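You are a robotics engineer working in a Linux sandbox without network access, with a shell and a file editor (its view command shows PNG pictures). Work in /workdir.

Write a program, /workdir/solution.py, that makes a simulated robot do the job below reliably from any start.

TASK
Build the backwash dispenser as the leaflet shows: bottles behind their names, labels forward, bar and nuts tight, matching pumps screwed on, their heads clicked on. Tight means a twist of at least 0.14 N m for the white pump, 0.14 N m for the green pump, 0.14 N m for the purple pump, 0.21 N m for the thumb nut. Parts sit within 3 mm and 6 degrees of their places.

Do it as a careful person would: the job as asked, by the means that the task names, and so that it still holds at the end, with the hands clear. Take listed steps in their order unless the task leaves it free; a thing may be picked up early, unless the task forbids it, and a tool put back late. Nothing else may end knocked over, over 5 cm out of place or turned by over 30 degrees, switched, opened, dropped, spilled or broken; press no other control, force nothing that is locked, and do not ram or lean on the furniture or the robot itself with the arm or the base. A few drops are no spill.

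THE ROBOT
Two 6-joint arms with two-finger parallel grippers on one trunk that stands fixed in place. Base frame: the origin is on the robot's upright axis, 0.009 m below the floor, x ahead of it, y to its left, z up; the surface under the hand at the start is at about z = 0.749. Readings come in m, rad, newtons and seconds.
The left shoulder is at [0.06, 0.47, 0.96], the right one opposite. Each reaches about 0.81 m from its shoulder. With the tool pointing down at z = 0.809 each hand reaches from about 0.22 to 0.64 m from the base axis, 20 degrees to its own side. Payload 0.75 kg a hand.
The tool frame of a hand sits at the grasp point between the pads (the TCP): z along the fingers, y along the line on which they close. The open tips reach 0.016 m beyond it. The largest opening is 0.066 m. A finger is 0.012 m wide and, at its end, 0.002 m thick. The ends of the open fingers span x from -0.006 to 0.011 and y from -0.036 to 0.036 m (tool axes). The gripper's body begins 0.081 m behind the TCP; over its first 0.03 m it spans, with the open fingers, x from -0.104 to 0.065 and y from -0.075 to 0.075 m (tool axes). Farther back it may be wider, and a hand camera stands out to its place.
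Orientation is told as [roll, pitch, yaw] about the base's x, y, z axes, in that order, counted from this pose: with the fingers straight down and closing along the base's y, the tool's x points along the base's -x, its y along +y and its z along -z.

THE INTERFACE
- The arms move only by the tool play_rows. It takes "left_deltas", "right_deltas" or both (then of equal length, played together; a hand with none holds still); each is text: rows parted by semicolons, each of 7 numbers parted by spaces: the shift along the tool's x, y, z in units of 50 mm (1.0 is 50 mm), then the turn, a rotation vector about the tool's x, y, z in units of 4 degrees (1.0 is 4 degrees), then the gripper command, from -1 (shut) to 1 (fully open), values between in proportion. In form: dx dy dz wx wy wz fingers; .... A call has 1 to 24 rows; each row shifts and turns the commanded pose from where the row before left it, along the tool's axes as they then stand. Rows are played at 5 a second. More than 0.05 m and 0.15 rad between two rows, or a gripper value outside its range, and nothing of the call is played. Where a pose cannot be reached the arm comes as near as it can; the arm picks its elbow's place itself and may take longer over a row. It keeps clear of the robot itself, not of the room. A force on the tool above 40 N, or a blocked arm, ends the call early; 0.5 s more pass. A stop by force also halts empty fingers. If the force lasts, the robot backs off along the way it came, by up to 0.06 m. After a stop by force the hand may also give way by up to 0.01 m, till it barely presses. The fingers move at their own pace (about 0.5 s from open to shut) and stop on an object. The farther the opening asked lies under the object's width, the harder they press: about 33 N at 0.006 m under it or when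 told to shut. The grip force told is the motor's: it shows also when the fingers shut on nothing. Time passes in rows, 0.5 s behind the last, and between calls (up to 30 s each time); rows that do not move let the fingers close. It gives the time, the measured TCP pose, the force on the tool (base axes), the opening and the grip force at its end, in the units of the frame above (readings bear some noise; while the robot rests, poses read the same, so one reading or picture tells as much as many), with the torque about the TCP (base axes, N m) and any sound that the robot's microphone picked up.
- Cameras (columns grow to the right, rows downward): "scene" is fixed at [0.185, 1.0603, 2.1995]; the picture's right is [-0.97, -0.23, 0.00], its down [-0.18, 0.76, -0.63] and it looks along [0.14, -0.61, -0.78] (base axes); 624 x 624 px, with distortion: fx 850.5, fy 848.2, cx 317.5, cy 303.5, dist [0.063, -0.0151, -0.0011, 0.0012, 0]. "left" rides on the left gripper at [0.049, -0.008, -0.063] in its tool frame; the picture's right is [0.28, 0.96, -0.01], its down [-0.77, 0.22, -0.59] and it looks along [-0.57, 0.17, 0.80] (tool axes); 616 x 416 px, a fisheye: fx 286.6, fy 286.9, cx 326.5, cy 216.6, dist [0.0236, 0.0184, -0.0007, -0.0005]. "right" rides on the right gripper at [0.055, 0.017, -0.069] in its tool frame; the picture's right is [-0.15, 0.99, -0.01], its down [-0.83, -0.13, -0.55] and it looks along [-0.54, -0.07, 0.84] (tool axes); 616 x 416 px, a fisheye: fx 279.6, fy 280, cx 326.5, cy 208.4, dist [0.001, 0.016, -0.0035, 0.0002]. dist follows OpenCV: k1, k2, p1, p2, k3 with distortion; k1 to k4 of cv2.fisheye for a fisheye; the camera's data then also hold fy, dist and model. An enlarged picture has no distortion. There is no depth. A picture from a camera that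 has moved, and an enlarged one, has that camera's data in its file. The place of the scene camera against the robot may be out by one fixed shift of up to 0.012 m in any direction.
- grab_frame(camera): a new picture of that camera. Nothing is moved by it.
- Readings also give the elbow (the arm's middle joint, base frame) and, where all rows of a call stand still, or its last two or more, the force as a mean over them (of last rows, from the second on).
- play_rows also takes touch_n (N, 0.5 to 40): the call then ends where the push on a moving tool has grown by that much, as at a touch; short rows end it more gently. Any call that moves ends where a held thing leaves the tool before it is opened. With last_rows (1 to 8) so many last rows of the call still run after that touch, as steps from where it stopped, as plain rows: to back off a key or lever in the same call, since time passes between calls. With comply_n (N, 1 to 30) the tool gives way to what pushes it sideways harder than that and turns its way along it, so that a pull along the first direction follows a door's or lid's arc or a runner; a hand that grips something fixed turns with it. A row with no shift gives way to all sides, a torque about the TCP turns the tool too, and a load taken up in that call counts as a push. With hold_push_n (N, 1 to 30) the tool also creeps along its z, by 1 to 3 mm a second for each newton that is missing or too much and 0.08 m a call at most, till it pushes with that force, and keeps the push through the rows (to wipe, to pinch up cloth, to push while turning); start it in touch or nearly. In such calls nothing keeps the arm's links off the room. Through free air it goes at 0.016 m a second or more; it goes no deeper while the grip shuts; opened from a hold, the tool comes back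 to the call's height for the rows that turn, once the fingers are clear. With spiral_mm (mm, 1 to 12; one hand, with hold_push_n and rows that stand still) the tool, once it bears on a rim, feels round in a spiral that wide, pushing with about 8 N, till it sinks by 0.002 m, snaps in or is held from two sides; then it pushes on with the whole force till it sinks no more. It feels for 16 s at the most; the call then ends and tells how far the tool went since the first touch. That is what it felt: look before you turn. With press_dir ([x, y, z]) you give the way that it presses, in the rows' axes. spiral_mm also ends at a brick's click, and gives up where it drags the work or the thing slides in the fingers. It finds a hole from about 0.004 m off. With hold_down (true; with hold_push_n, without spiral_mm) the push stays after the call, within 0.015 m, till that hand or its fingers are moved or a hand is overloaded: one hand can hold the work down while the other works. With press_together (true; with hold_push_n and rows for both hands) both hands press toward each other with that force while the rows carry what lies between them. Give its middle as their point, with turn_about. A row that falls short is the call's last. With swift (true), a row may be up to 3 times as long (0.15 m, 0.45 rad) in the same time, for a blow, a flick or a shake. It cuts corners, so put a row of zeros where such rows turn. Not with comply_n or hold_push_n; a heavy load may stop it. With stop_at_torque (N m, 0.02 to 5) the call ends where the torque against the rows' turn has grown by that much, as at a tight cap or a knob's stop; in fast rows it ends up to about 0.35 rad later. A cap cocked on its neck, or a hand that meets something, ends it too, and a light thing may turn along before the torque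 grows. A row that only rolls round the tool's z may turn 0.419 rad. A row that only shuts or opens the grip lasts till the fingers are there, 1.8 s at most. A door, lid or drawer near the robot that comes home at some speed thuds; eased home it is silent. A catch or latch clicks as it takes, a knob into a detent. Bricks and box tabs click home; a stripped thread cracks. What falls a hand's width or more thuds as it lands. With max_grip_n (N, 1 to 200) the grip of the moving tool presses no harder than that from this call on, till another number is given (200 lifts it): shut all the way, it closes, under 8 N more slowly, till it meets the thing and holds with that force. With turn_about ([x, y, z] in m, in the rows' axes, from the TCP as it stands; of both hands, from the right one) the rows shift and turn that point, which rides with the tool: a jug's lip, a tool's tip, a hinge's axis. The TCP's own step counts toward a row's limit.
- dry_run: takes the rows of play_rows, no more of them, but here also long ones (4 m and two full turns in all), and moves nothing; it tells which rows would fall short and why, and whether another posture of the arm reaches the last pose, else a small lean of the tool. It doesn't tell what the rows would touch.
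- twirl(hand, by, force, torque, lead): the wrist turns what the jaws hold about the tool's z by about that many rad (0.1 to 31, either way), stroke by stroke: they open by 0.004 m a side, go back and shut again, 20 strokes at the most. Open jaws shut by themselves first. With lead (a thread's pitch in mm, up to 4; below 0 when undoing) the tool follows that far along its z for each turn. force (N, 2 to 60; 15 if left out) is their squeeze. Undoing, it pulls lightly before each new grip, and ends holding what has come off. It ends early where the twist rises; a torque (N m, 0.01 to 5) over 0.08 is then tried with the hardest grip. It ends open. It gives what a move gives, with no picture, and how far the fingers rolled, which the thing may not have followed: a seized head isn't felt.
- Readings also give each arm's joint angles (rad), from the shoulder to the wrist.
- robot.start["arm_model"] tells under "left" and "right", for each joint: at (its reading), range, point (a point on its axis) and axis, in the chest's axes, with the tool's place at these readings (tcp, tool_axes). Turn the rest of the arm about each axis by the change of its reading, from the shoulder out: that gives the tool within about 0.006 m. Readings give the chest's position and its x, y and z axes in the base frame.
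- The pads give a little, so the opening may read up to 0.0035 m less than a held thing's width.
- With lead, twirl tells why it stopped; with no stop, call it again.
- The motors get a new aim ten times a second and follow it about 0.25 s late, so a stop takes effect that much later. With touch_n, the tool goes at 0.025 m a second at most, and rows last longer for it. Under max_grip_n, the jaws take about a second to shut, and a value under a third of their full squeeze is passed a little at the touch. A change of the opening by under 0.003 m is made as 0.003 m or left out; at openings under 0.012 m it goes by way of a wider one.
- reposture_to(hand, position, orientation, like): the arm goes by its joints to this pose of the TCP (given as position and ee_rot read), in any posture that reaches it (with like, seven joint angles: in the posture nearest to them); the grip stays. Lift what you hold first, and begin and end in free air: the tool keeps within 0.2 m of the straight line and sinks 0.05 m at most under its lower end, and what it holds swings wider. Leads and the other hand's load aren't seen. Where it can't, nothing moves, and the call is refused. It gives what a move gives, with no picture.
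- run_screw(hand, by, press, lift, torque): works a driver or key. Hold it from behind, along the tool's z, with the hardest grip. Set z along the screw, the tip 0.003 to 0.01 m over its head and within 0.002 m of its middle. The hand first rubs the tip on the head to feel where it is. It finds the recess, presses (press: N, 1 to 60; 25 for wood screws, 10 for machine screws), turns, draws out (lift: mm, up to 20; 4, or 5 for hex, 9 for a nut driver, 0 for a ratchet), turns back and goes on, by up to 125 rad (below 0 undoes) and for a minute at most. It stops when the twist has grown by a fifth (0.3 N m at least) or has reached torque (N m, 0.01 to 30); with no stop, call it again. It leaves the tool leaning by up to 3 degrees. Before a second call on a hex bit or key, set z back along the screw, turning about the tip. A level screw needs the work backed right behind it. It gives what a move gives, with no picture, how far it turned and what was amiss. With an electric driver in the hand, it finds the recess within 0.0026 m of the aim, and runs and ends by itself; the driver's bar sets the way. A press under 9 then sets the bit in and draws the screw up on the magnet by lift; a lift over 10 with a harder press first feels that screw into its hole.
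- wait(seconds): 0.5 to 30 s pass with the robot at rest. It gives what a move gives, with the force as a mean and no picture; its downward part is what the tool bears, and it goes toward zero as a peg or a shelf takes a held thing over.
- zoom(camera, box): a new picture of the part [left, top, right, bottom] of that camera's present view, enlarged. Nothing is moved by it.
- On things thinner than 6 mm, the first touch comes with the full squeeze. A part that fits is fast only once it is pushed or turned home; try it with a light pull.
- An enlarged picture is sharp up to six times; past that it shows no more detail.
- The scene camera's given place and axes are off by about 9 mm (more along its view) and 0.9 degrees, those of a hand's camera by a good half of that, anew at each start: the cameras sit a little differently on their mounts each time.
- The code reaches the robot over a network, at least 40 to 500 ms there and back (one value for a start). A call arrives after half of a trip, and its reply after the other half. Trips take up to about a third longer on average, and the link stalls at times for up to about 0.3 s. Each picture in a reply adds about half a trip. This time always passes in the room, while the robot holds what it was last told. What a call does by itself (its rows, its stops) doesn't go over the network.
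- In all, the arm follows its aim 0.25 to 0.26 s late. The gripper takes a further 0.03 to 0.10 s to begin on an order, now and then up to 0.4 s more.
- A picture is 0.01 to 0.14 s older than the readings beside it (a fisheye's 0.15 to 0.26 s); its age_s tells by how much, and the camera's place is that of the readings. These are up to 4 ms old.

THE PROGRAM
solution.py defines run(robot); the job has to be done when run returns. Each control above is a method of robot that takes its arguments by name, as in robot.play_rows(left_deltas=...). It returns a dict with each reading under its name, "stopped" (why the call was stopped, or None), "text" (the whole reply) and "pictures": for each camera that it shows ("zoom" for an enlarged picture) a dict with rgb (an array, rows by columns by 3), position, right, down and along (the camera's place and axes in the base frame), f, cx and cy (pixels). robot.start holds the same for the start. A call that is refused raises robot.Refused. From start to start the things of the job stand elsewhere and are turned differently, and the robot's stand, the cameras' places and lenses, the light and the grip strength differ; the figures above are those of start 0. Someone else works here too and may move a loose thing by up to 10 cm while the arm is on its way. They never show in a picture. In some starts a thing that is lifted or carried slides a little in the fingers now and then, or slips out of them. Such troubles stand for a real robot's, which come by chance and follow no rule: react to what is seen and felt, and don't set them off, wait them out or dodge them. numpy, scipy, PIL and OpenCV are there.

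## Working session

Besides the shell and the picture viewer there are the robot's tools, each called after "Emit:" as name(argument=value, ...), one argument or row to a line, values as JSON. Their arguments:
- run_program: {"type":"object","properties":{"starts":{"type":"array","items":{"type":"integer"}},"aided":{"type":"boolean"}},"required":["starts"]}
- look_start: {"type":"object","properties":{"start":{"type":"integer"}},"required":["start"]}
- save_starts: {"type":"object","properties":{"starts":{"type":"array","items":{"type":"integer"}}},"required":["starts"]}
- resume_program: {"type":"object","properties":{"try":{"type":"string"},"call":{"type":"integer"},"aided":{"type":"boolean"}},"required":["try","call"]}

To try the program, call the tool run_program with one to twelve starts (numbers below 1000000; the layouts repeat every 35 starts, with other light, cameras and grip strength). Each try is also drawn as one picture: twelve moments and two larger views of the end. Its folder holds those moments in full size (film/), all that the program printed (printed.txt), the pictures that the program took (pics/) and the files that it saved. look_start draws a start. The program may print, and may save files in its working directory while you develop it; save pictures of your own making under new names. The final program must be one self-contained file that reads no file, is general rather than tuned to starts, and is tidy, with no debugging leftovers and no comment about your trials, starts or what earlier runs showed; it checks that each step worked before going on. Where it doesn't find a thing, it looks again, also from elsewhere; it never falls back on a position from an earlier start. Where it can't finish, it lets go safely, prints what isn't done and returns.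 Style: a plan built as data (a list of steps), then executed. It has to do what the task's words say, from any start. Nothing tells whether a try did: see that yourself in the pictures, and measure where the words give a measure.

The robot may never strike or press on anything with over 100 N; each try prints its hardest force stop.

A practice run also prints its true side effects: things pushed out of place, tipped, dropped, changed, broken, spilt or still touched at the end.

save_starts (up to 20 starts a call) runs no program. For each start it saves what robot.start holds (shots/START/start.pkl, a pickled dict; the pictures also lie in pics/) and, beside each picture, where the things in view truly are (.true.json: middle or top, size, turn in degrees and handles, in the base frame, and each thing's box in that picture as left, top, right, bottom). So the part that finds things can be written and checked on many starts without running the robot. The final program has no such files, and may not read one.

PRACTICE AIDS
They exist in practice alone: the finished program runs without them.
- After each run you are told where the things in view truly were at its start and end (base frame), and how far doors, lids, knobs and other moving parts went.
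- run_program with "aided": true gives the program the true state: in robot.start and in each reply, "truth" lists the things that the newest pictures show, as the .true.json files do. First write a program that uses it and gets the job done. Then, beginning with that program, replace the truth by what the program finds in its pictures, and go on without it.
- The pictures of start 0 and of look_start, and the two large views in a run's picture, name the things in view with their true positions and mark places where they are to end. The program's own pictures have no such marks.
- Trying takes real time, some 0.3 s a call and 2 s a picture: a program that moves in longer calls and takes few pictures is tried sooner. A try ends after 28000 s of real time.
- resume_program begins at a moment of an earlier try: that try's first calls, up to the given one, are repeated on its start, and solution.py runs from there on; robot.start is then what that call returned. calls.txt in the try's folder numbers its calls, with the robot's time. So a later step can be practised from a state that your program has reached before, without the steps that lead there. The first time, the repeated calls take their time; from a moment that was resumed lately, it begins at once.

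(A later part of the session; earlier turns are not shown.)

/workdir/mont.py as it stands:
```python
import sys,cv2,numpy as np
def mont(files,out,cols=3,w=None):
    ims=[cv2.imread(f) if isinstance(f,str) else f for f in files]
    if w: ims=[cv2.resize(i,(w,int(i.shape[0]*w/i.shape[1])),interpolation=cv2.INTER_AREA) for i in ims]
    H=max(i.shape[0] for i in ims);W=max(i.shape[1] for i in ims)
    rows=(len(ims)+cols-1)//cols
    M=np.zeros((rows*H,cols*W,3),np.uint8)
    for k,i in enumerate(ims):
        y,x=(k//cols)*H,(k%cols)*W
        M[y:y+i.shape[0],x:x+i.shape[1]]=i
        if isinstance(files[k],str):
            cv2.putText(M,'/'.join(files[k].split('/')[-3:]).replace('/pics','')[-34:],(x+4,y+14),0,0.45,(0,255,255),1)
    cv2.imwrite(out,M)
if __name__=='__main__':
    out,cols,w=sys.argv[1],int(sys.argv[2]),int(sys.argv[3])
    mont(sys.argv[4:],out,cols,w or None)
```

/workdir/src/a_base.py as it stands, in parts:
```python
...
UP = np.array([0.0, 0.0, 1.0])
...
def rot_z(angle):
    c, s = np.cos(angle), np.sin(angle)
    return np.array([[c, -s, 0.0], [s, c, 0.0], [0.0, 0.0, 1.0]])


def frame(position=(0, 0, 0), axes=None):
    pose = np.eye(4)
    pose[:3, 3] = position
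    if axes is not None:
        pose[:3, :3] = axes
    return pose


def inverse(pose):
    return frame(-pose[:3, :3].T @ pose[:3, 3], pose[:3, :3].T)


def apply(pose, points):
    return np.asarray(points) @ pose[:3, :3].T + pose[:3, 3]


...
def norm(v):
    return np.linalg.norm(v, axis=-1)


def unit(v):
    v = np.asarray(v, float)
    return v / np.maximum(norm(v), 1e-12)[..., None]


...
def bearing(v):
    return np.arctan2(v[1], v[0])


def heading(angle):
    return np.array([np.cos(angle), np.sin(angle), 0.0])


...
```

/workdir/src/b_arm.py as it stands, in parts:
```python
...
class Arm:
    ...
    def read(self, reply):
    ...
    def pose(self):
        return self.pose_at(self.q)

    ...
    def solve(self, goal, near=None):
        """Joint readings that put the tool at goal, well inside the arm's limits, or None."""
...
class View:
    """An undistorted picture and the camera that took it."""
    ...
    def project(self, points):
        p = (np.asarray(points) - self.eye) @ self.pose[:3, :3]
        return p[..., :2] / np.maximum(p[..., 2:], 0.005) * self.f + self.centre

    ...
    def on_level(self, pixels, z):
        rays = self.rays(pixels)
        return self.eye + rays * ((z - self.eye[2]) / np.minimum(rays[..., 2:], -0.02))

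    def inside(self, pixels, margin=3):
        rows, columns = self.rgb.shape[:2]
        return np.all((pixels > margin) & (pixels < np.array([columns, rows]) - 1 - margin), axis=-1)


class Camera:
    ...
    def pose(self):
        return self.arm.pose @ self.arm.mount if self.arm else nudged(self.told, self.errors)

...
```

View /workdir/v/a.png

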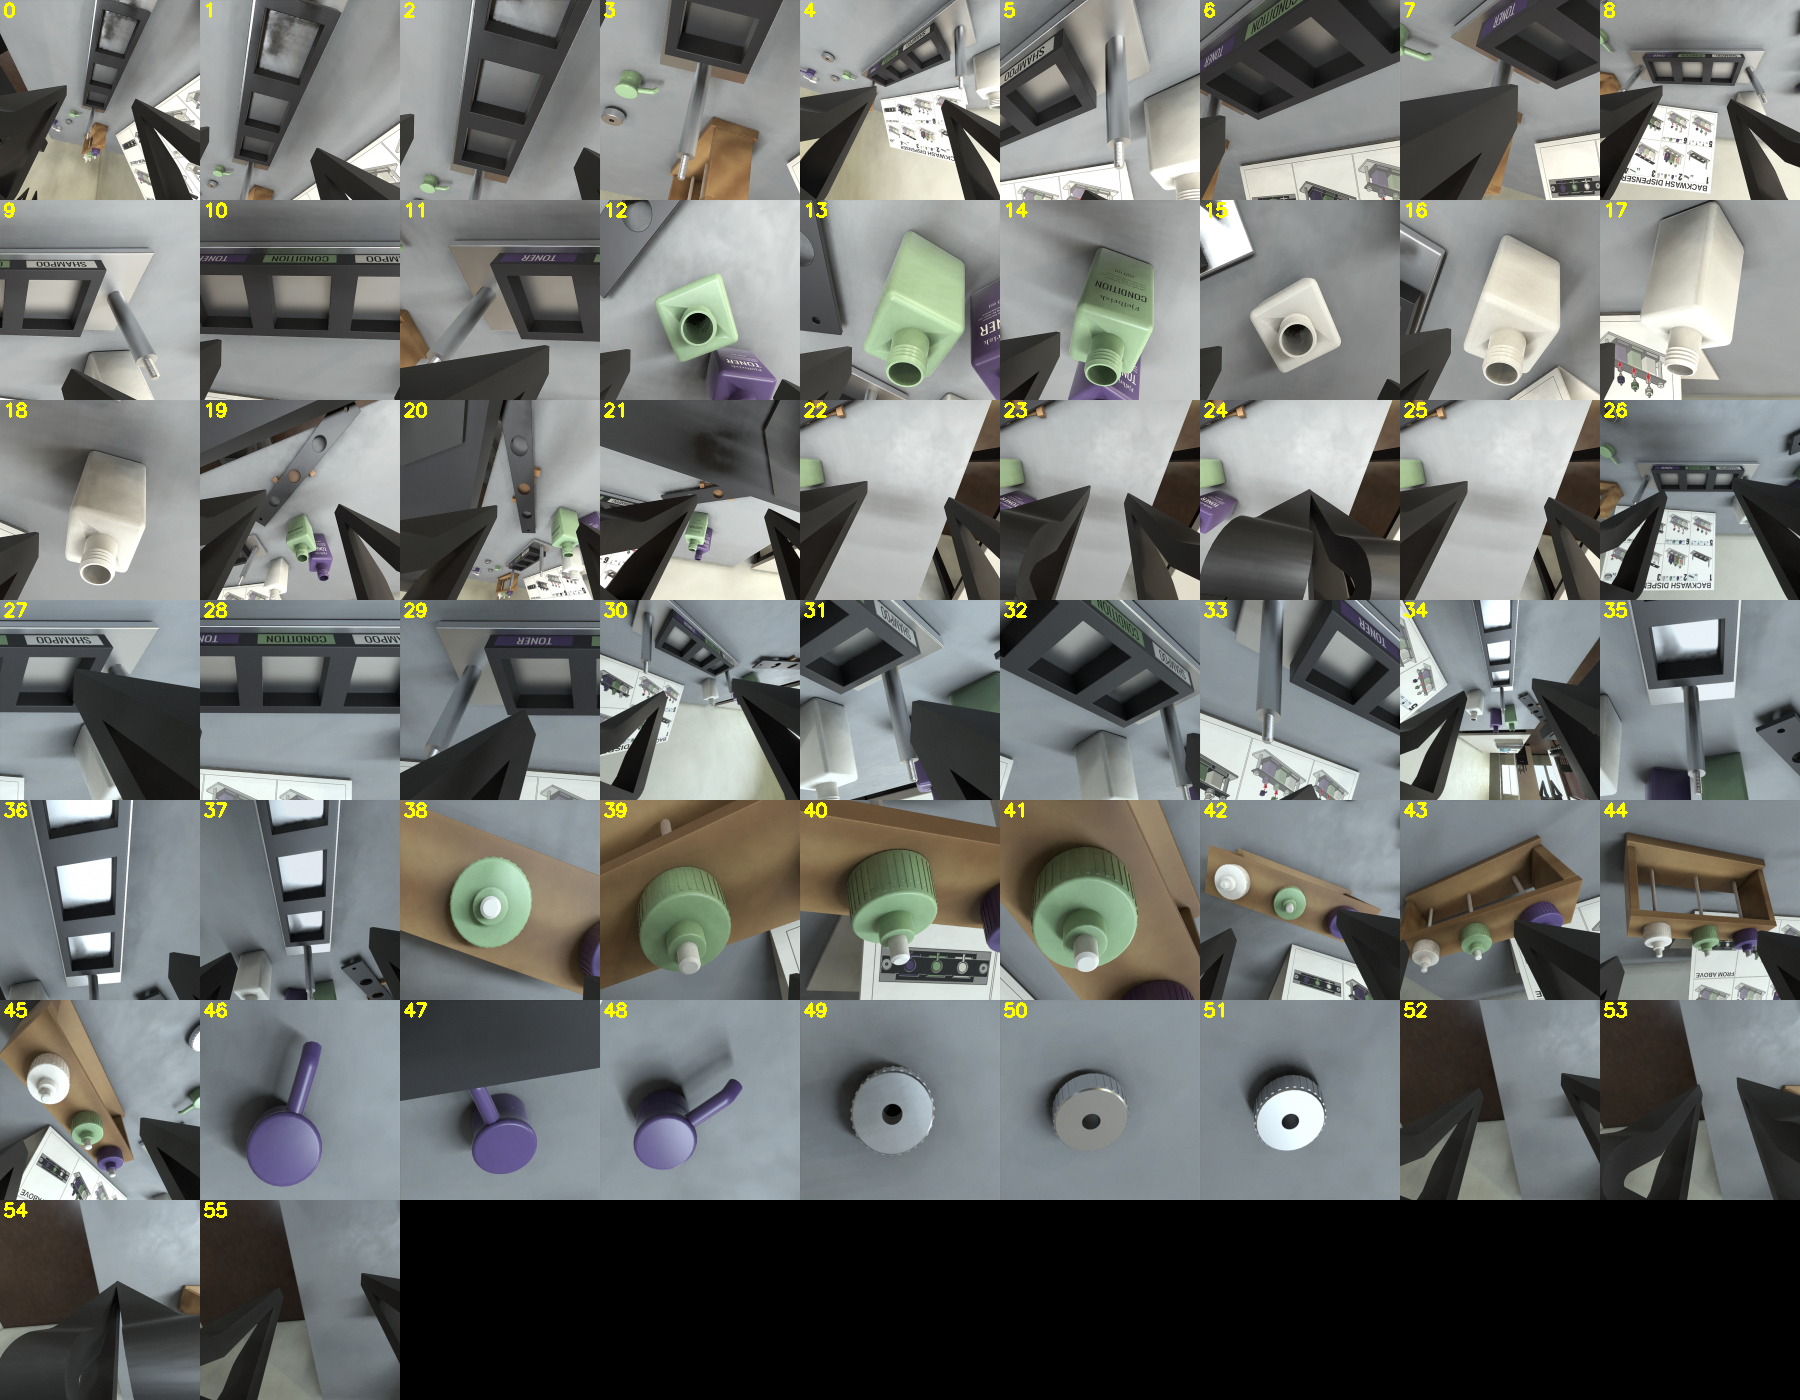

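```bash
cd /workdir && cat > src/d_model.py <<'EOF'


# ---------------------------------------------------------------- shapes and edge fitting

class Shape:
    """The edges and solids of a thing at its nominal size, in its own frame. Built from millimetres."""

    def __init__(self):
        self.points, self.tangents, self.radii = np.zeros((0, 3)), np.zeros((0, 3)), np.zeros(0)
        self.boxes, self.rods = [], []

    def add(self, points, tangents, radius=0.0):
        self.points = np.vstack([self.points, points / 1000])
        self.tangents = np.vstack([self.tangents, np.broadcast_to(unit(tangents), points.shape)])
        self.radii = np.append(self.radii, np.full(len(points), radius / 1000))
        return self

    def line(self, a, b, count, radius=0.0):
        a, b = np.array(a, float), np.array(b, float)
        return self.add(a + (b - a) * (np.arange(count)[:, None] + 0.7) / (count + 0.4), b - a, radius)

    def rectangle(self, x, half_x, half_y, z, spacing, corner=0.0):
        for side in (-1, 1):
            self.line([x - half_x + corner, side * half_y, z], [x + half_x - corner, side * half_y, z],
                      round(2 * half_x / spacing))
            self.line([x + side * half_x, corner - half_y, z], [x + side * half_x, half_y - corner, z],
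                      round(2 * half_y / spacing))
        return self

    def circle(self, x, radius, z, count):
        around = np.array([heading(a) for a in np.arange(count) * 2 * np.pi / count])
        return self.add(around * radius + [x, 0, z], np.cross(UP, around))

    def box(self, low, high):
        self.boxes.append((np.array(low) / 1000, np.array(high) / 1000))
        return self

    def rod(self, x, radius, bottom, top, count=0):
        """An upright cylinder, with count points on each side of its outline."""
        self.rods.append(np.array([x, radius, bottom, top]) / 1000)
        return self.line([x, 0, bottom], [x, 0, top], count, radius).line([x, 0, bottom], [x, 0, top], count, -radius)

    def edges(self, eye):
        towards = (eye - self.points) * [1, 1, 0]
        sine = np.minimum(np.abs(self.radii) / np.maximum(norm(towards), 1e-6), 1)[:, None]
        towards = unit(towards)
        return self.points + np.abs(self.radii[:, None]) * sine * towards \
            + self.radii[:, None] * np.sqrt(1 - sine ** 2) * np.cross(UP, towards)

    def hides(self, points, eye, grow):
        """Which points have one of the solids, grown by grow, between them and eye."""
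        way = eye - points
        way[np.abs(way) < 1e-9] = 1e-9
        hidden = np.zeros(len(points), bool)
        for low, high in self.boxes:
            a, b = (low - grow - points) / way, (high + grow - points) / way
            hidden |= np.maximum(np.minimum(a, b).max(1), 0) < np.minimum(np.maximum(a, b).min(1), 1)
        flat = np.sum(way[:, :2] ** 2, 1)
        for x, radius, bottom, top in self.rods:
            off = points[:, :2] - [x, 0]
            nearest = -np.sum(off * way[:, :2], 1) / flat
            half = np.sqrt(np.maximum(nearest ** 2 - (np.sum(off ** 2, 1) - (radius + grow) ** 2) / flat, 0))
            a, b = (bottom - grow - points[:, 2]) / way[:, 2], (top + grow - points[:, 2]) / way[:, 2]
            hidden |= np.maximum(np.maximum(nearest - half, np.minimum(a, b)), 0) \
                < np.minimum(np.minimum(nearest + half, np.maximum(a, b)), 1)
        return hidden

    def distance(self, points):
        """How far each point is from the nearest solid."""
        outside = [np.maximum(low - points, points - high) for low, high in self.boxes]
        outside += [np.stack([norm(points[:, :2] - [x, 0]) - radius, bottom - points[:, 2], points[:, 2] - top], 1)
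                    for x, radius, bottom, top in self.rods]
        return np.min([norm(np.maximum(d, 0)) for d in outside], axis=0)


def sample(image, pixels):
    pixels = np.asarray(pixels, np.float32)
    flat = pixels.reshape(len(pixels), -1, 2)
    values = cv2.remap(image, flat, None, cv2.INTER_LINEAR, borderMode=cv2.BORDER_REPLICATE)
    return values.reshape(pixels.shape[:-1] + image.shape[2:])


def log_image(rgb, blur=0.8):
    return np.log(cv2.GaussianBlur(rgb.astype(np.float32), (0, 0), blur) + 20)


def edge_profiles(image, pixels, normals, reach):
    """The strength of the edge across each normal, at whole pixels from -reach to reach."""
    offsets = np.arange(-reach - 1, reach + 2)
    along = normals[:, ::-1] * [1, -1]
    grid = pixels[:, None, None] + normals[:, None, None] * offsets[:, None, None] \
        + along[:, None, None] * np.array([-1.5, 0, 1.5])[:, None]
    profile = sample(image, grid).mean(2)
    return norm(profile[:, 2:] - profile[:, :-2]) / 2


def nearest_edges(image, pixels, normals, reach):
    """How far along each normal the likeliest edge lies, and how clear it is (0 to 1)."""
    strength = edge_profiles(image, pixels, normals, reach + 1)
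    before, middle, after = strength[:, :-2], strength[:, 1:-1], strength[:, 2:]
    offsets = np.arange(-reach, reach + 1)
    merit = np.sqrt(middle) * ((middle >= before) & (middle > after)) * np.exp(-(offsets / (reach + 1)) ** 2)
    at = np.arange(len(pixels)), merit.argmax(1)
    fine = 0.5 * (after[at] - before[at]) / np.maximum(2 * middle[at] - before[at] - after[at], 1e-6)
    clear = middle[at] ** 2 / (middle[at] ** 2 + 0.035 ** 2) * (merit[at] > 0)
    return offsets[at[1]] + np.clip(fine, -0.5, 0.5), clear
EOF
cat > exp/shapefit.py <<'EOF'
exec(''.join(open(f'/workdir/src/{n}.py').read() for n in('a_base','b_arm','c_calib','d_model')))
import pickle,sys; sys.path.insert(0,'/workdir')
from mont import mont
np.set_printoptions(precision=2,suppress=True,linewidth=200)
def mkview(d):
    v=View.__new__(View); v.__dict__.update(d); v.eye=v.pose[:3,3]; v.L=log_image(v.rgb); return v
def geom(fn,p,v,s):
    sh=fn(p); T=frame(np.array([p['x'],p['y'],p['z']])/1000,rot_z(np.radians(p['yaw']))); eye=apply(inverse(T),v.eye)/s
    P=sh.edges(eye); a=v.project(apply(T,P*s)); t=unit(v.project(apply(T,(P+sh.tangents*1e-4)*s))-a)
    return a,t[:,::-1]*[1,-1],~sh.hides(P,eye,-.0006)&v.inside(a)
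def fit(fn,p,free,views,s,reaches=(14,10,7,5,3,3,2)):
    for reach in reaches:
        A=[];B=[]
        for v in views:
            a,n,ok=geom(fn,p,v,s); d,c=nearest_edges(v.L,a,n,reach); w=np.sqrt(c*ok/(1+(d/reach*3)**2))
            A.append(np.array([((geom(fn,p|{k:p[k]+1e-4},v,s)[0]-a)*n).sum(1)/1e-4*w for k in free]).T);B.append(d*w)
        A=np.vstack(A);B=np.concatenate(B); x=np.linalg.solve(A.T@A+np.eye(len(free)),A.T@B)
        for k,d in zip(free,x): p[k]+=d
    print({k:round(float(x),2) for k,x in p.items()}); return p
def draw(fn,p,views,s):
    ims=[]
    for v in views:
        im=(255*(v.rgb[...,::-1]/255.)**.75).astype(np.uint8).copy(); a,n,ok=geom(fn,p,v,s)
        for x in a[ok]: cv2.circle(im,tuple((x*16).astype(int)),20,(0,0,255),-1,cv2.LINE_AA,4)
        ims.append(im)
    return ims
EOF
cat > /tmp/n.py <<'EOF'
exec(open('exp/shapefit.py').read())
out,P,E,T=pickle.load(open('runs/008_start7/geo.pkl','rb')); V=[mkview(v) for n,v in out]; s=1.0225
def base(p):
    S=Shape().rectangle(0,p['hx'],p['hy'],p['top'],6.1).box([-p['hx'],-p['hy'],0],[p['hx'],p['hy'],p['top']]).rectangle(0,p['px'],p['py'],p['pt'],10.1)
    for k in(-1,0,1): S.rectangle(k*p['pitch'],p['pk'],p['pk'],p['top'],5)
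    for k in(-1,1): S.rod(k*p['post'],p['pr'],p['pt'],p['ph'],10).rod(k*p['post'],p['sr'],p['ph'],p['sh'],5).circle(k*p['post'],p['pr']-.3,p['ph'],14).circle(k*p['post'],p['sr']-.3,p['sh'],8)
    return S
def bottle(p):
    S=Shape().box([-25,-25,0],[25,25,p['sh']]).rectangle(0,p['h'],p['h'],p['sh'],5.2,5).rectangle(0,p['h'],p['h'],1,5.2,5).rod(0,p['nr'],p['nb'],p['top'],6).circle(0,p['ri'],p['top'],30).circle(0,p['ro'],p['top'],30)
    for a in(-1,1):
        for b in(-1,1):
            for r in(-4,4): S.line([a*(p['w']-4),b*(p['w']-4),3],[a*(p['w']-4),b*(p['w']-4),p['sh']-3],8,r)
    return S
def pump(p):
    return Shape().rod(0,p['r'],0,p['h'],6).circle(0,p['r'],0,30).circle(0,p['rt'],p['h'],30).rod(0,p['r2'],p['h'],p['h2'],4).circle(0,p['r2'],p['h2'],20).rod(0,p['r3'],p['h2'],p['h3'],4).circle(0,p['r3']-.3,p['h3'],14).circle(0,p['r3'],p['h2'],14)
def head(p):
    S=Shape().rod(0,p['r'],p['h0'],p['h']).circle(0,p['r'],p['h']-1,36).rod(0,p['r2'],0,p['h0'],5).circle(0,p['r2'],0,30)
    for a in(-1,1): S.line([14,a*p['w'],p['sz']],[29,a*p['w'],p['sz']],8)
    return S
def nut(p): return Shape().rod(0,p['r'],0,p['h'],4).circle(0,p['rt'],p['h'],30).circle(0,p['r'],0.5,30).circle(0,p['ri'],p['h'],14)
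ims=[]
p=dict(x=420,y=29,z=736,yaw=-90,hx=110,hy=35,top=32,px=155,py=42,pt=8,pitch=68,pk=27.5,post=134,pr=7,ph=103,sr=3,sh=121)
vs=[V[i] for i in(0,1,2,3,5,6,9,10,11,27,28,29,31,32,33,35,36)]; fit(base,p,[k for k in p if k!='z'],vs,s); ims+=draw(base,p,[V[5],V[29]],s)
p=dict(x=386,y=329,z=736,yaw=-81,h=25.5,w=26,sh=90,nr=12,nb=96,top=118,ri=10,ro=12); fit(bottle,p,[k for k in p if k!='z'],V[12:15],s); ims+=draw(bottle,p,[V[13]],s)
p=dict(x=463,y=-324,z=838,yaw=0,r=16,rt=15.5,h=18,r2=6.5,h2=26,r3=3.5,h3=35); fit(pump,p,list(p),V[38:42],s,(25,18,12,8,5,3)); ims+=draw(pump,p,[V[40]],s)
p=dict(x=245-10.5,y=-303-3.4,z=736,yaw=18,r=12.5,h0=15,h=21,r2=10,w=3,sz=17)
for i in(46,):
    print(V[i].on_level(np.array([[260,460],[340,130]]),.757))
c=V[46].on_level(np.array([[260,460],[345,130]]),.757); p.update(x=c[0,0]*1e3,y=c[0,1]*1e3,yaw=np.degrees(bearing(c[1]-c[0])))
fit(head,p,[k for k in p if k!='z'],V[46:49],s,(25,18,12,8,5,3)); ims+=draw(head,p,[V[48]],s)
p=dict(x=327,y=-268,z=736,yaw=0,r=13.5,rt=13,h=14,ri=3); fit(nut,p,[k for k in p if k!='z'],V[49:52],s); ims+=draw(nut,p,[V[50]],s)
mont(ims,'v/a.png',3)
EOF
python3 /tmp/n.py
```

```text
{'x': 421.36, 'y': 28.7, 'z': 736.0, 'yaw': -89.95, 'hx': 111.71, 'hy': 35.61, 'top': 30.32, 'px': 157.42, 'py': 42.27, 'pt': 3.39, 'pitch': 71.37, 'pk': 26.7, 'post': 135.08, 'pr': 6.87, 'ph': 102.28, 'sr': 2.56, 'sh': 120.04}
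{'x': 387.08, 'y': 329.26, 'z': 736.0, 'yaw': -80.65, 'h': 25.27, 'w': 25.77, 'sh': 87.78, 'nr': 11.67, 'nb': 96.0, 'top': 117.48, 'ri': 9.27, 'ro': 10.63}
{'x': 464.14, 'y': -325.06, 'z': 837.07, 'yaw': 0.0, 'r': 15.61, 'rt': 15.94, 'h': 17.11, 'r2': 6.25, 'h2': 25.69, 'r3': 3.37, 'h3': 34.22}
[[ 0.26 -0.3   0.76]
 [ 0.22 -0.31  0.76]]
{'x': 256.76, 'y': -299.98, 'z': 736.0, 'yaw': -162.07, 'r': 12.45, 'h0': 15.0, 'h': 19.81, 'r2': 10.73, 'w': 2.9, 'sz': 16.0}
{'x': 327.99, 'y': -268.41, 'z': 736.0, 'yaw': 0.0, 'r': 13.19, 'rt': 13.38, 'h': 13.62, 'ri': 2.79}
```

View /workdir/v/a.png

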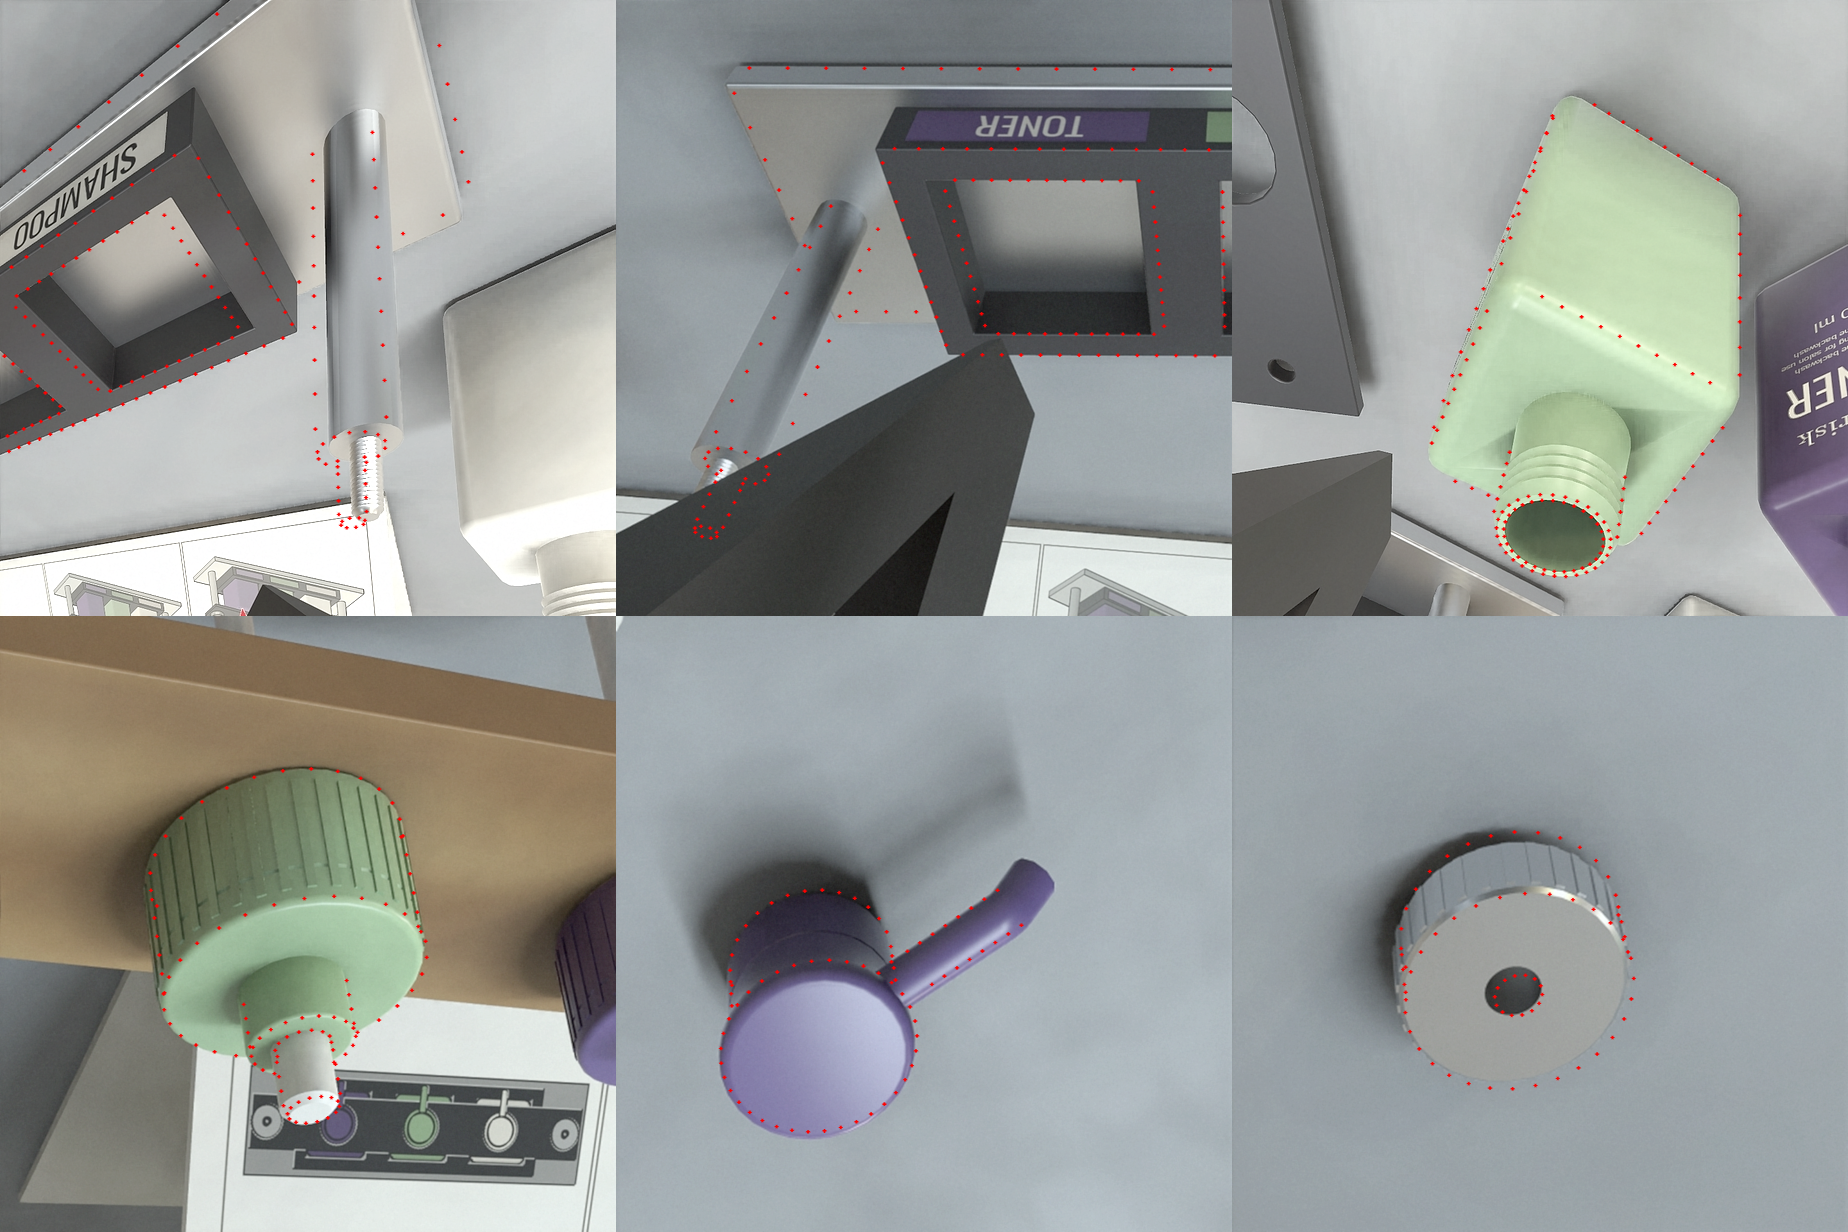

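```bash
cd /workdir; ls; ls src exp runs; wc -l src/*; cat src/a_base.py
```

```text
exp
mont.py
pics
runs
shots
solution.py
src
start0
tools_truth.py
v
exp:
common.py
fit.py
fit2.py
sfm.py
shapefit.py

runs:
003_start0
004_start0
005_start0
005_start12
005_start29
006_start0
007_start0
007_start29
008_start7

src:
a_base.py
b_arm.py
c_calib.py
d_model.py
  154 src/a_base.py
  216 src/b_arm.py
  147 src/c_calib.py
  106 src/d_model.py
  623 total
"""Build the backwash dispenser: bottles, locking bar, thumb nuts, pumps and pump heads."""
import cv2
import numpy as np
import scipy.sparse as sparse
from scipy import ndimage
from scipy.sparse.csgraph import connected_components
from scipy.spatial.transform import Rotation

cv2.setNumThreads(1)

HANDS = ("left", "right")
SIDE = {"left": 1.0, "right": -1.0}
JOINTS = [0, 1, 3, 4, 5, 6]  # the six real joints among the seven readings
UP = np.array([0.0, 0.0, 1.0])
DOWN = np.diag([-1.0, 1.0, -1.0])  # tool axes with the fingers straight down
FULL_OPENING = 0.066


class Failed(Exception):
    """A step did not work."""


# ---------------------------------------------------------------- geometry

def rot(vector):
    return cv2.Rodrigues(np.array(vector, float))[0]


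def rotvec(matrix):
    return Rotation.from_matrix(matrix).as_rotvec()


def rot_z(angle):
    c, s = np.cos(angle), np.sin(angle)
    return np.array([[c, -s, 0.0], [s, c, 0.0], [0.0, 0.0, 1.0]])


def frame(position=(0, 0, 0), axes=None):
    pose = np.eye(4)
    pose[:3, 3] = position
    if axes is not None:
        pose[:3, :3] = axes
    return pose


def inverse(pose):
    return frame(-pose[:3, :3].T @ pose[:3, 3], pose[:3, :3].T)


def apply(pose, points):
    return np.asarray(points) @ pose[:3, :3].T + pose[:3, 3]


def shifted(pose, shift):
    return frame(pose[:3, 3] + shift, pose[:3, :3])


def nudged(pose, twist):
    """The pose shifted and turned about its own origin, in the outer axes."""
    return frame(pose[:3, 3] + twist[:3], rot(twist[3:]) @ pose[:3, :3])


def gap(pose, goal):
    """The twist that nudges pose onto goal."""
    return np.concatenate([goal[:3, 3] - pose[:3, 3], rotvec(goal[:3, :3] @ pose[:3, :3].T)])


def norm(v):
    return np.linalg.norm(v, axis=-1)


def unit(v):
    v = np.asarray(v, float)
    return v / np.maximum(norm(v), 1e-12)[..., None]


def wrap(angle, period=2 * np.pi):
    return (angle + period / 2) % period - period / 2


def bearing(v):
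    return np.arctan2(v[1], v[0])


def heading(angle):
    return np.array([np.cos(angle), np.sin(angle), 0.0])


def yaw_of(pose):
    return bearing(pose[:, 0])


def tilt_of(pose):
    return np.arccos(np.clip(pose[2, 2], -1, 1))


def skew(v):
    s = np.zeros(v.shape[:-1] + (3, 3))
    s[..., 0, 1], s[..., 0, 2], s[..., 1, 2] = -v[..., 2], v[..., 1], -v[..., 0]
    return s - np.swapaxes(s, -1, -2)


def orthonormal(matrix):
    u, _, vt = np.linalg.svd(matrix)
    return u @ vt


def camera_pose(picture):
    axes = np.array([picture["right"], picture["down"], picture["along"]], float).T
    return frame(picture["position"], orthonormal(axes))


class Chain:
    """Kinematics of one arm, from the robot's own arm model."""

    def __init__(self, start, hand):
        model = start["arm_model"][hand]
        chest = np.array([0.0, 0.0, round(start["chest position"][2], 3)])
        self.at = np.array(model["at"])[JOINTS]
        self.points = np.array(model["point"])[JOINTS] + chest
        self.axes = unit(np.array(model["axis"])[JOINTS])
        self.low, self.high = np.array(model["range"])[JOINTS].T
        self.tool = frame(model["tcp"] + chest, orthonormal(np.array(model["tool_axes"]).T))
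        self.shoulder = self.points[1]

    def links(self, q):
        """The tool's pose, and a point on and the direction of each joint's axis."""
        turn, shift = np.eye(3), np.zeros(3)
        points, axes = np.empty((6, 3)), np.empty((6, 3))
        for j, (point, axis) in enumerate(zip(self.points, self.axes)):
            points[j], axes[j] = turn @ point + shift, turn @ axis
            turn = turn @ rot(axis * (q[j] - self.at[j]))
            shift = points[j] - turn @ point
        return frame(shift, turn) @ self.tool, points, axes

    def pose(self, q):
        return self.links(q)[0]

    def jacobian(self, q):
        tool, points, axes = self.links(q)
        return tool, np.vstack([np.cross(axes, tool[:3, 3] - points).T, axes.T])

    def solve(self, goal, q):
        """The joint angles near q that reach goal, or None."""
        q = np.array(q, float)
        for _ in range(30):
            tool, jacobian = self.jacobian(q)
            error = gap(tool, goal)
            if np.abs(error).max() < 2e-6:
                return q
            step = np.linalg.solve(jacobian.T @ jacobian + 1e-6 * np.eye(6), jacobian.T @ error)
            q += step * min(1.0, 0.6 / np.abs(step).max())
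            q[2] = max(q[2], 0.1)
        return None
```

```bash
cd /workdir; cat src/b_arm.py
```

```text
# ---------------------------------------------------------------- the arms

class Arm:
    """One arm. Poses are true ones: the readings corrected by the calibrated errors."""

    # joint zeros (6), camera shift (3) and turn (3), foot shift (3) and lean (2)
    ERROR_SPREAD = np.array([0.03, 0.015, 0.015, 0.06, 0.06, 0.06] + [0.005] * 3 + [0.006] * 3
                            + [0.002] * 3 + [0.004] * 2)
    LEAST_ELBOW = 0.36
    JOINT_MARGIN = 0.07

    def __init__(self, robot, hand):
        self.robot, self.hand = robot, hand
        self.chain = Chain(robot.start, hand)
        self.shoulder = self.chain.shoulder
        self.errors = np.zeros(len(self.ERROR_SPREAD))
        self.fingers = 1.0
        self.read(robot.start)
        self.told_mount = inverse(self.chain.pose(self.q)) @ camera_pose(robot.start["pictures"][hand])

    def read(self, reply):
        hand = self.hand
        q = np.array(reply[hand + "_joint angles"])[JOINTS]
        told = frame(reply[hand + "_position"], Rotation.from_euler("xyz", reply[hand + "_ee_rot"]).as_matrix() @ DOWN)
        tool, jacobian = self.chain.jacobian(q)
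        weight = np.array([5.0] * 3 + [1.0] * 3)
        a = jacobian * weight[:, None]
        self.q = q + np.linalg.solve(a.T @ a + np.eye(6), a.T @ (gap(tool, told) * weight))
        self.reply = reply
        self.width = reply[hand + "_gripper_width"]
        self.force = np.array(reply.get(hand + "_mean force", reply[hand + "_contact_force"]))
        return reply

    def foot(self):
        """How the whole arm stands off its nominal place."""
        origin = frame(self.chain.points[0])
        return nudged(origin, np.append(self.errors[12:], 0.0)) @ inverse(origin)

    def pose_at(self, q):
        return self.foot() @ self.chain.pose(q + self.errors[:6])

    @property
    def pose(self):
        return self.pose_at(self.q)

    @property
    def mount(self):
        return nudged(self.told_mount, self.errors[6:12])

    def distance(self, point):
        return norm(np.asarray(point)[..., :2] - self.shoulder[:2])

    def outward(self, point):
        return bearing(np.asarray(point)[:2] - self.shoulder[:2])

    def solve(self, goal, near=None):
        """Joint readings that put the tool at goal, well inside the arm's limits, or None."""
        wrist = goal[:3, 3] - 0.2 * goal[:3, 2]
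        if not 0.17 < norm(wrist - self.shoulder) < 0.6:
            return None
        if near is None:
            swing = self.outward(wrist)
            roll = wrap(swing - bearing(goal[:, 1]) + np.pi / 2)
            near = np.array([-SIDE[self.hand] * swing, 0.5, 1.1, 0.0, 1.4, -SIDE[self.hand] * roll])
        q = self.chain.solve(inverse(self.foot()) @ goal, near + self.errors[:6])
        if q is None:
            return None
        q = q - self.errors[:6]
        q[5] = wrap(q[5])
        inside = np.all(q > self.chain.low + self.JOINT_MARGIN) and np.all(q < self.chain.high - self.JOINT_MARGIN)
        return q if inside and q[2] > self.LEAST_ELBOW and q[4] > 0.2 else None

    def row(self, step):
        values = np.concatenate([step[:3, 3] / 0.05, np.degrees(rotvec(step[:3, :3])) / 4, [self.fingers]])
        return " ".join("%.5f" % v for v in values)

    def play(self, steps, **options):
        """Play steps given in the tool's frame. True if all of them ran."""
        for first in range(0, len(steps), 24):
            rows = ";".join(self.row(step) for step in steps[first:first + 24])
            reply = self.read(self.robot.play_rows(**{self.hand + "_deltas": rows}, **options))
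            if reply["stopped"] or "out of reach" in reply["text"]:
                return False
        return True

    def follow(self, poses, rest=0, **options):
        steps = [inverse(a) @ b for a, b in zip(poses, poses[1:])]
        return self.play(steps + [np.eye(4)] * rest, **options)

    def line(self, goal, pace=0.03, rest=0, **options):
        """Shift the command along the straight way from where the tool is to goal."""
        start = self.pose
        twist = gap(start, goal)
        count = int(max(norm(twist[:3]) / pace, norm(twist[3:]) / 0.12, 1)) + 1
        return self.follow([nudged(start, twist * k / count) for k in range(count + 1)], rest, **options)

    def swing(self, route, pace=0.045):
        """Go through a list of joint postures, with a soft start and end."""
        route = np.array([self.q] + list(route))
        fine = np.vstack([np.linspace(a, b, 16, endpoint=False) for a, b in zip(route, route[1:])] + [route[-1:]])
        poses = [self.pose_at(q) for q in fine]
        twists = np.array([gap(a, b) for a, b in zip(poses, poses[1:])])
        rows = np.append(0, np.cumsum(np.maximum(norm(twists[:, :3]) / pace, norm(twists[:, 3:]) / 0.138) + 1e-9))
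        speed = np.array([0.4, 0.8] + [1.0] * max(0, int(np.ceil(rows[-1] - 2.5))) + [0.75, 0.4, 0.15])
        marks = np.append(0, np.cumsum(speed)) * rows[-1] / speed.sum()
        postures = np.array([np.interp(marks, rows, fine[:, j]) for j in range(6)]).T
        return self.follow([self.pose_at(q) for q in postures], rest=1)

    def settle(self, goal, across=0.0008, height=0.0015, turn=0.012, tries=8):
        """Correct the command until the soft joints have brought the tool to goal."""
        for attempt in range(tries + 1):
            error = gap(self.pose, goal)
            if norm(error[:2]) < across and abs(error[2]) < height and norm(error[3:]) < turn:
                return True
            error[2] *= 0.8 if abs(error[2]) > height * 0.6 else 0.0
            error[3:] *= 0.7 if norm(error[3:]) > turn * 0.6 else 0.0
            if attempt == tries or not self.line(nudged(self.pose, error), pace=0.008):
                return False

    def set_opening(self, width, **options):
        self.fingers = float(np.clip(2 * width / FULL_OPENING - 1, -1, 1))
        self.play([np.eye(4)] * 3, **options)
        return self.width


def tool_pose(position, yaw, lean=0.0):
    """Fingers down at position, the camera facing along yaw, the fingers leaning that way by lean."""
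    return frame(position, rot_z(yaw) @ rot([0, -lean, 0]) @ DOWN)


# ---------------------------------------------------------------- the cameras

class View:
    """An undistorted picture and the camera that took it."""

    def __init__(self, camera, picture):
        self.camera = camera
        self.rgb = np.ascontiguousarray(picture["rgb"], np.uint8)
        self.f = picture["f"]
        self.centre = np.array([picture["cx"], picture["cy"]]) - 0.5
        self.told = camera_pose(picture)
        if camera.arm:
            self.q, self.opening = camera.arm.q.copy(), camera.arm.width
        self.place()

    def place(self):
        arm = self.camera.arm
        if arm:
            self.tool = arm.pose_at(self.q)
            mount = inverse(arm.chain.pose(self.q)) @ self.told
            mount = nudged(arm.told_mount, 0.5 * gap(arm.told_mount, mount))
            self.pose = self.tool @ nudged(mount, arm.errors[6:12])
        else:
            self.pose = nudged(self.told, self.camera.errors)
        self.eye = self.pose[:3, 3]

    def project(self, points):
        p = (np.asarray(points) - self.eye) @ self.pose[:3, :3]
        return p[..., :2] / np.maximum(p[..., 2:], 0.005) * self.f + self.centre

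    def rays(self, pixels):
        xy = (np.asarray(pixels) - self.centre) / self.f
        return unit(np.concatenate([xy, np.ones(xy.shape[:-1] + (1,))], -1) @ self.pose[:3, :3].T)

    def on_level(self, pixels, z):
        rays = self.rays(pixels)
        return self.eye + rays * ((z - self.eye[2]) / np.minimum(rays[..., 2:], -0.02))

    def inside(self, pixels, margin=3):
        rows, columns = self.rgb.shape[:2]
        return np.all((pixels > margin) & (pixels < np.array([columns, rows]) - 1 - margin), axis=-1)


class Camera:
    ERROR_SPREAD = np.array([0.015] * 3 + [0.015] * 3)

    def __init__(self, robot, name, arm=None):
        self.robot, self.name, self.arm = robot, name, arm
        picture = robot.start["pictures"][name]
        self.size = np.array(picture["rgb"].shape[1::-1])
        self.focal = np.array([picture["f"], picture.get("fy", picture["f"])])
        self.centre = np.array([picture["cx"], picture["cy"]])
        self.bend = np.array(picture.get("dist", [0.0, 0.0]))[:2]
        self.fisheye = picture.get("model") == "fisheye"
        self.told = camera_pose(picture)
        self.errors = np.zeros(6)

    @property
    def pose(self):
        return self.arm.pose @ self.arm.mount if self.arm else nudged(self.told, self.errors)

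    def pixels(self, points):
        """Where points lie in the camera's plain, distorted picture."""
        p = apply(inverse(self.pose), points)
        radius = np.arctan2(norm(p[:, :2]), p[:, 2])
        radius = np.minimum(radius, 1.3) if self.fisheye else np.tan(np.minimum(radius, 0.9))
        radius = radius * (1 + self.bend[0] * radius ** 2 + self.bend[1] * radius ** 4)
        return unit(p[:, :2]) * radius[:, None] * self.focal + self.centre

    def zoom(self, middle, half):
        half = np.clip(half, 40, self.size.min() / 2 - 1)
        limit = np.minimum(self.size / 2, 235) if self.fisheye else self.size / 2
        middle = np.clip(middle, self.size / 2 - limit + half, self.size / 2 + limit - half)
        box = [int(round(v)) for v in (*(middle - half), *(middle + half))]
        return View(self, self.robot.zoom(camera=self.name, box=box)["pictures"]["zoom"])

    def wide(self):
        return self.zoom(self.size / 2, 190 if self.fisheye else 1000)

    def look(self, points):
        """An enlarged picture that takes in the points."""
        pixels = np.clip(self.pixels(points), 0, self.size)
        low, high = pixels.min(0), pixels.max(0)
        return self.zoom((low + high) / 2, (high - low).max() / 2)
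```

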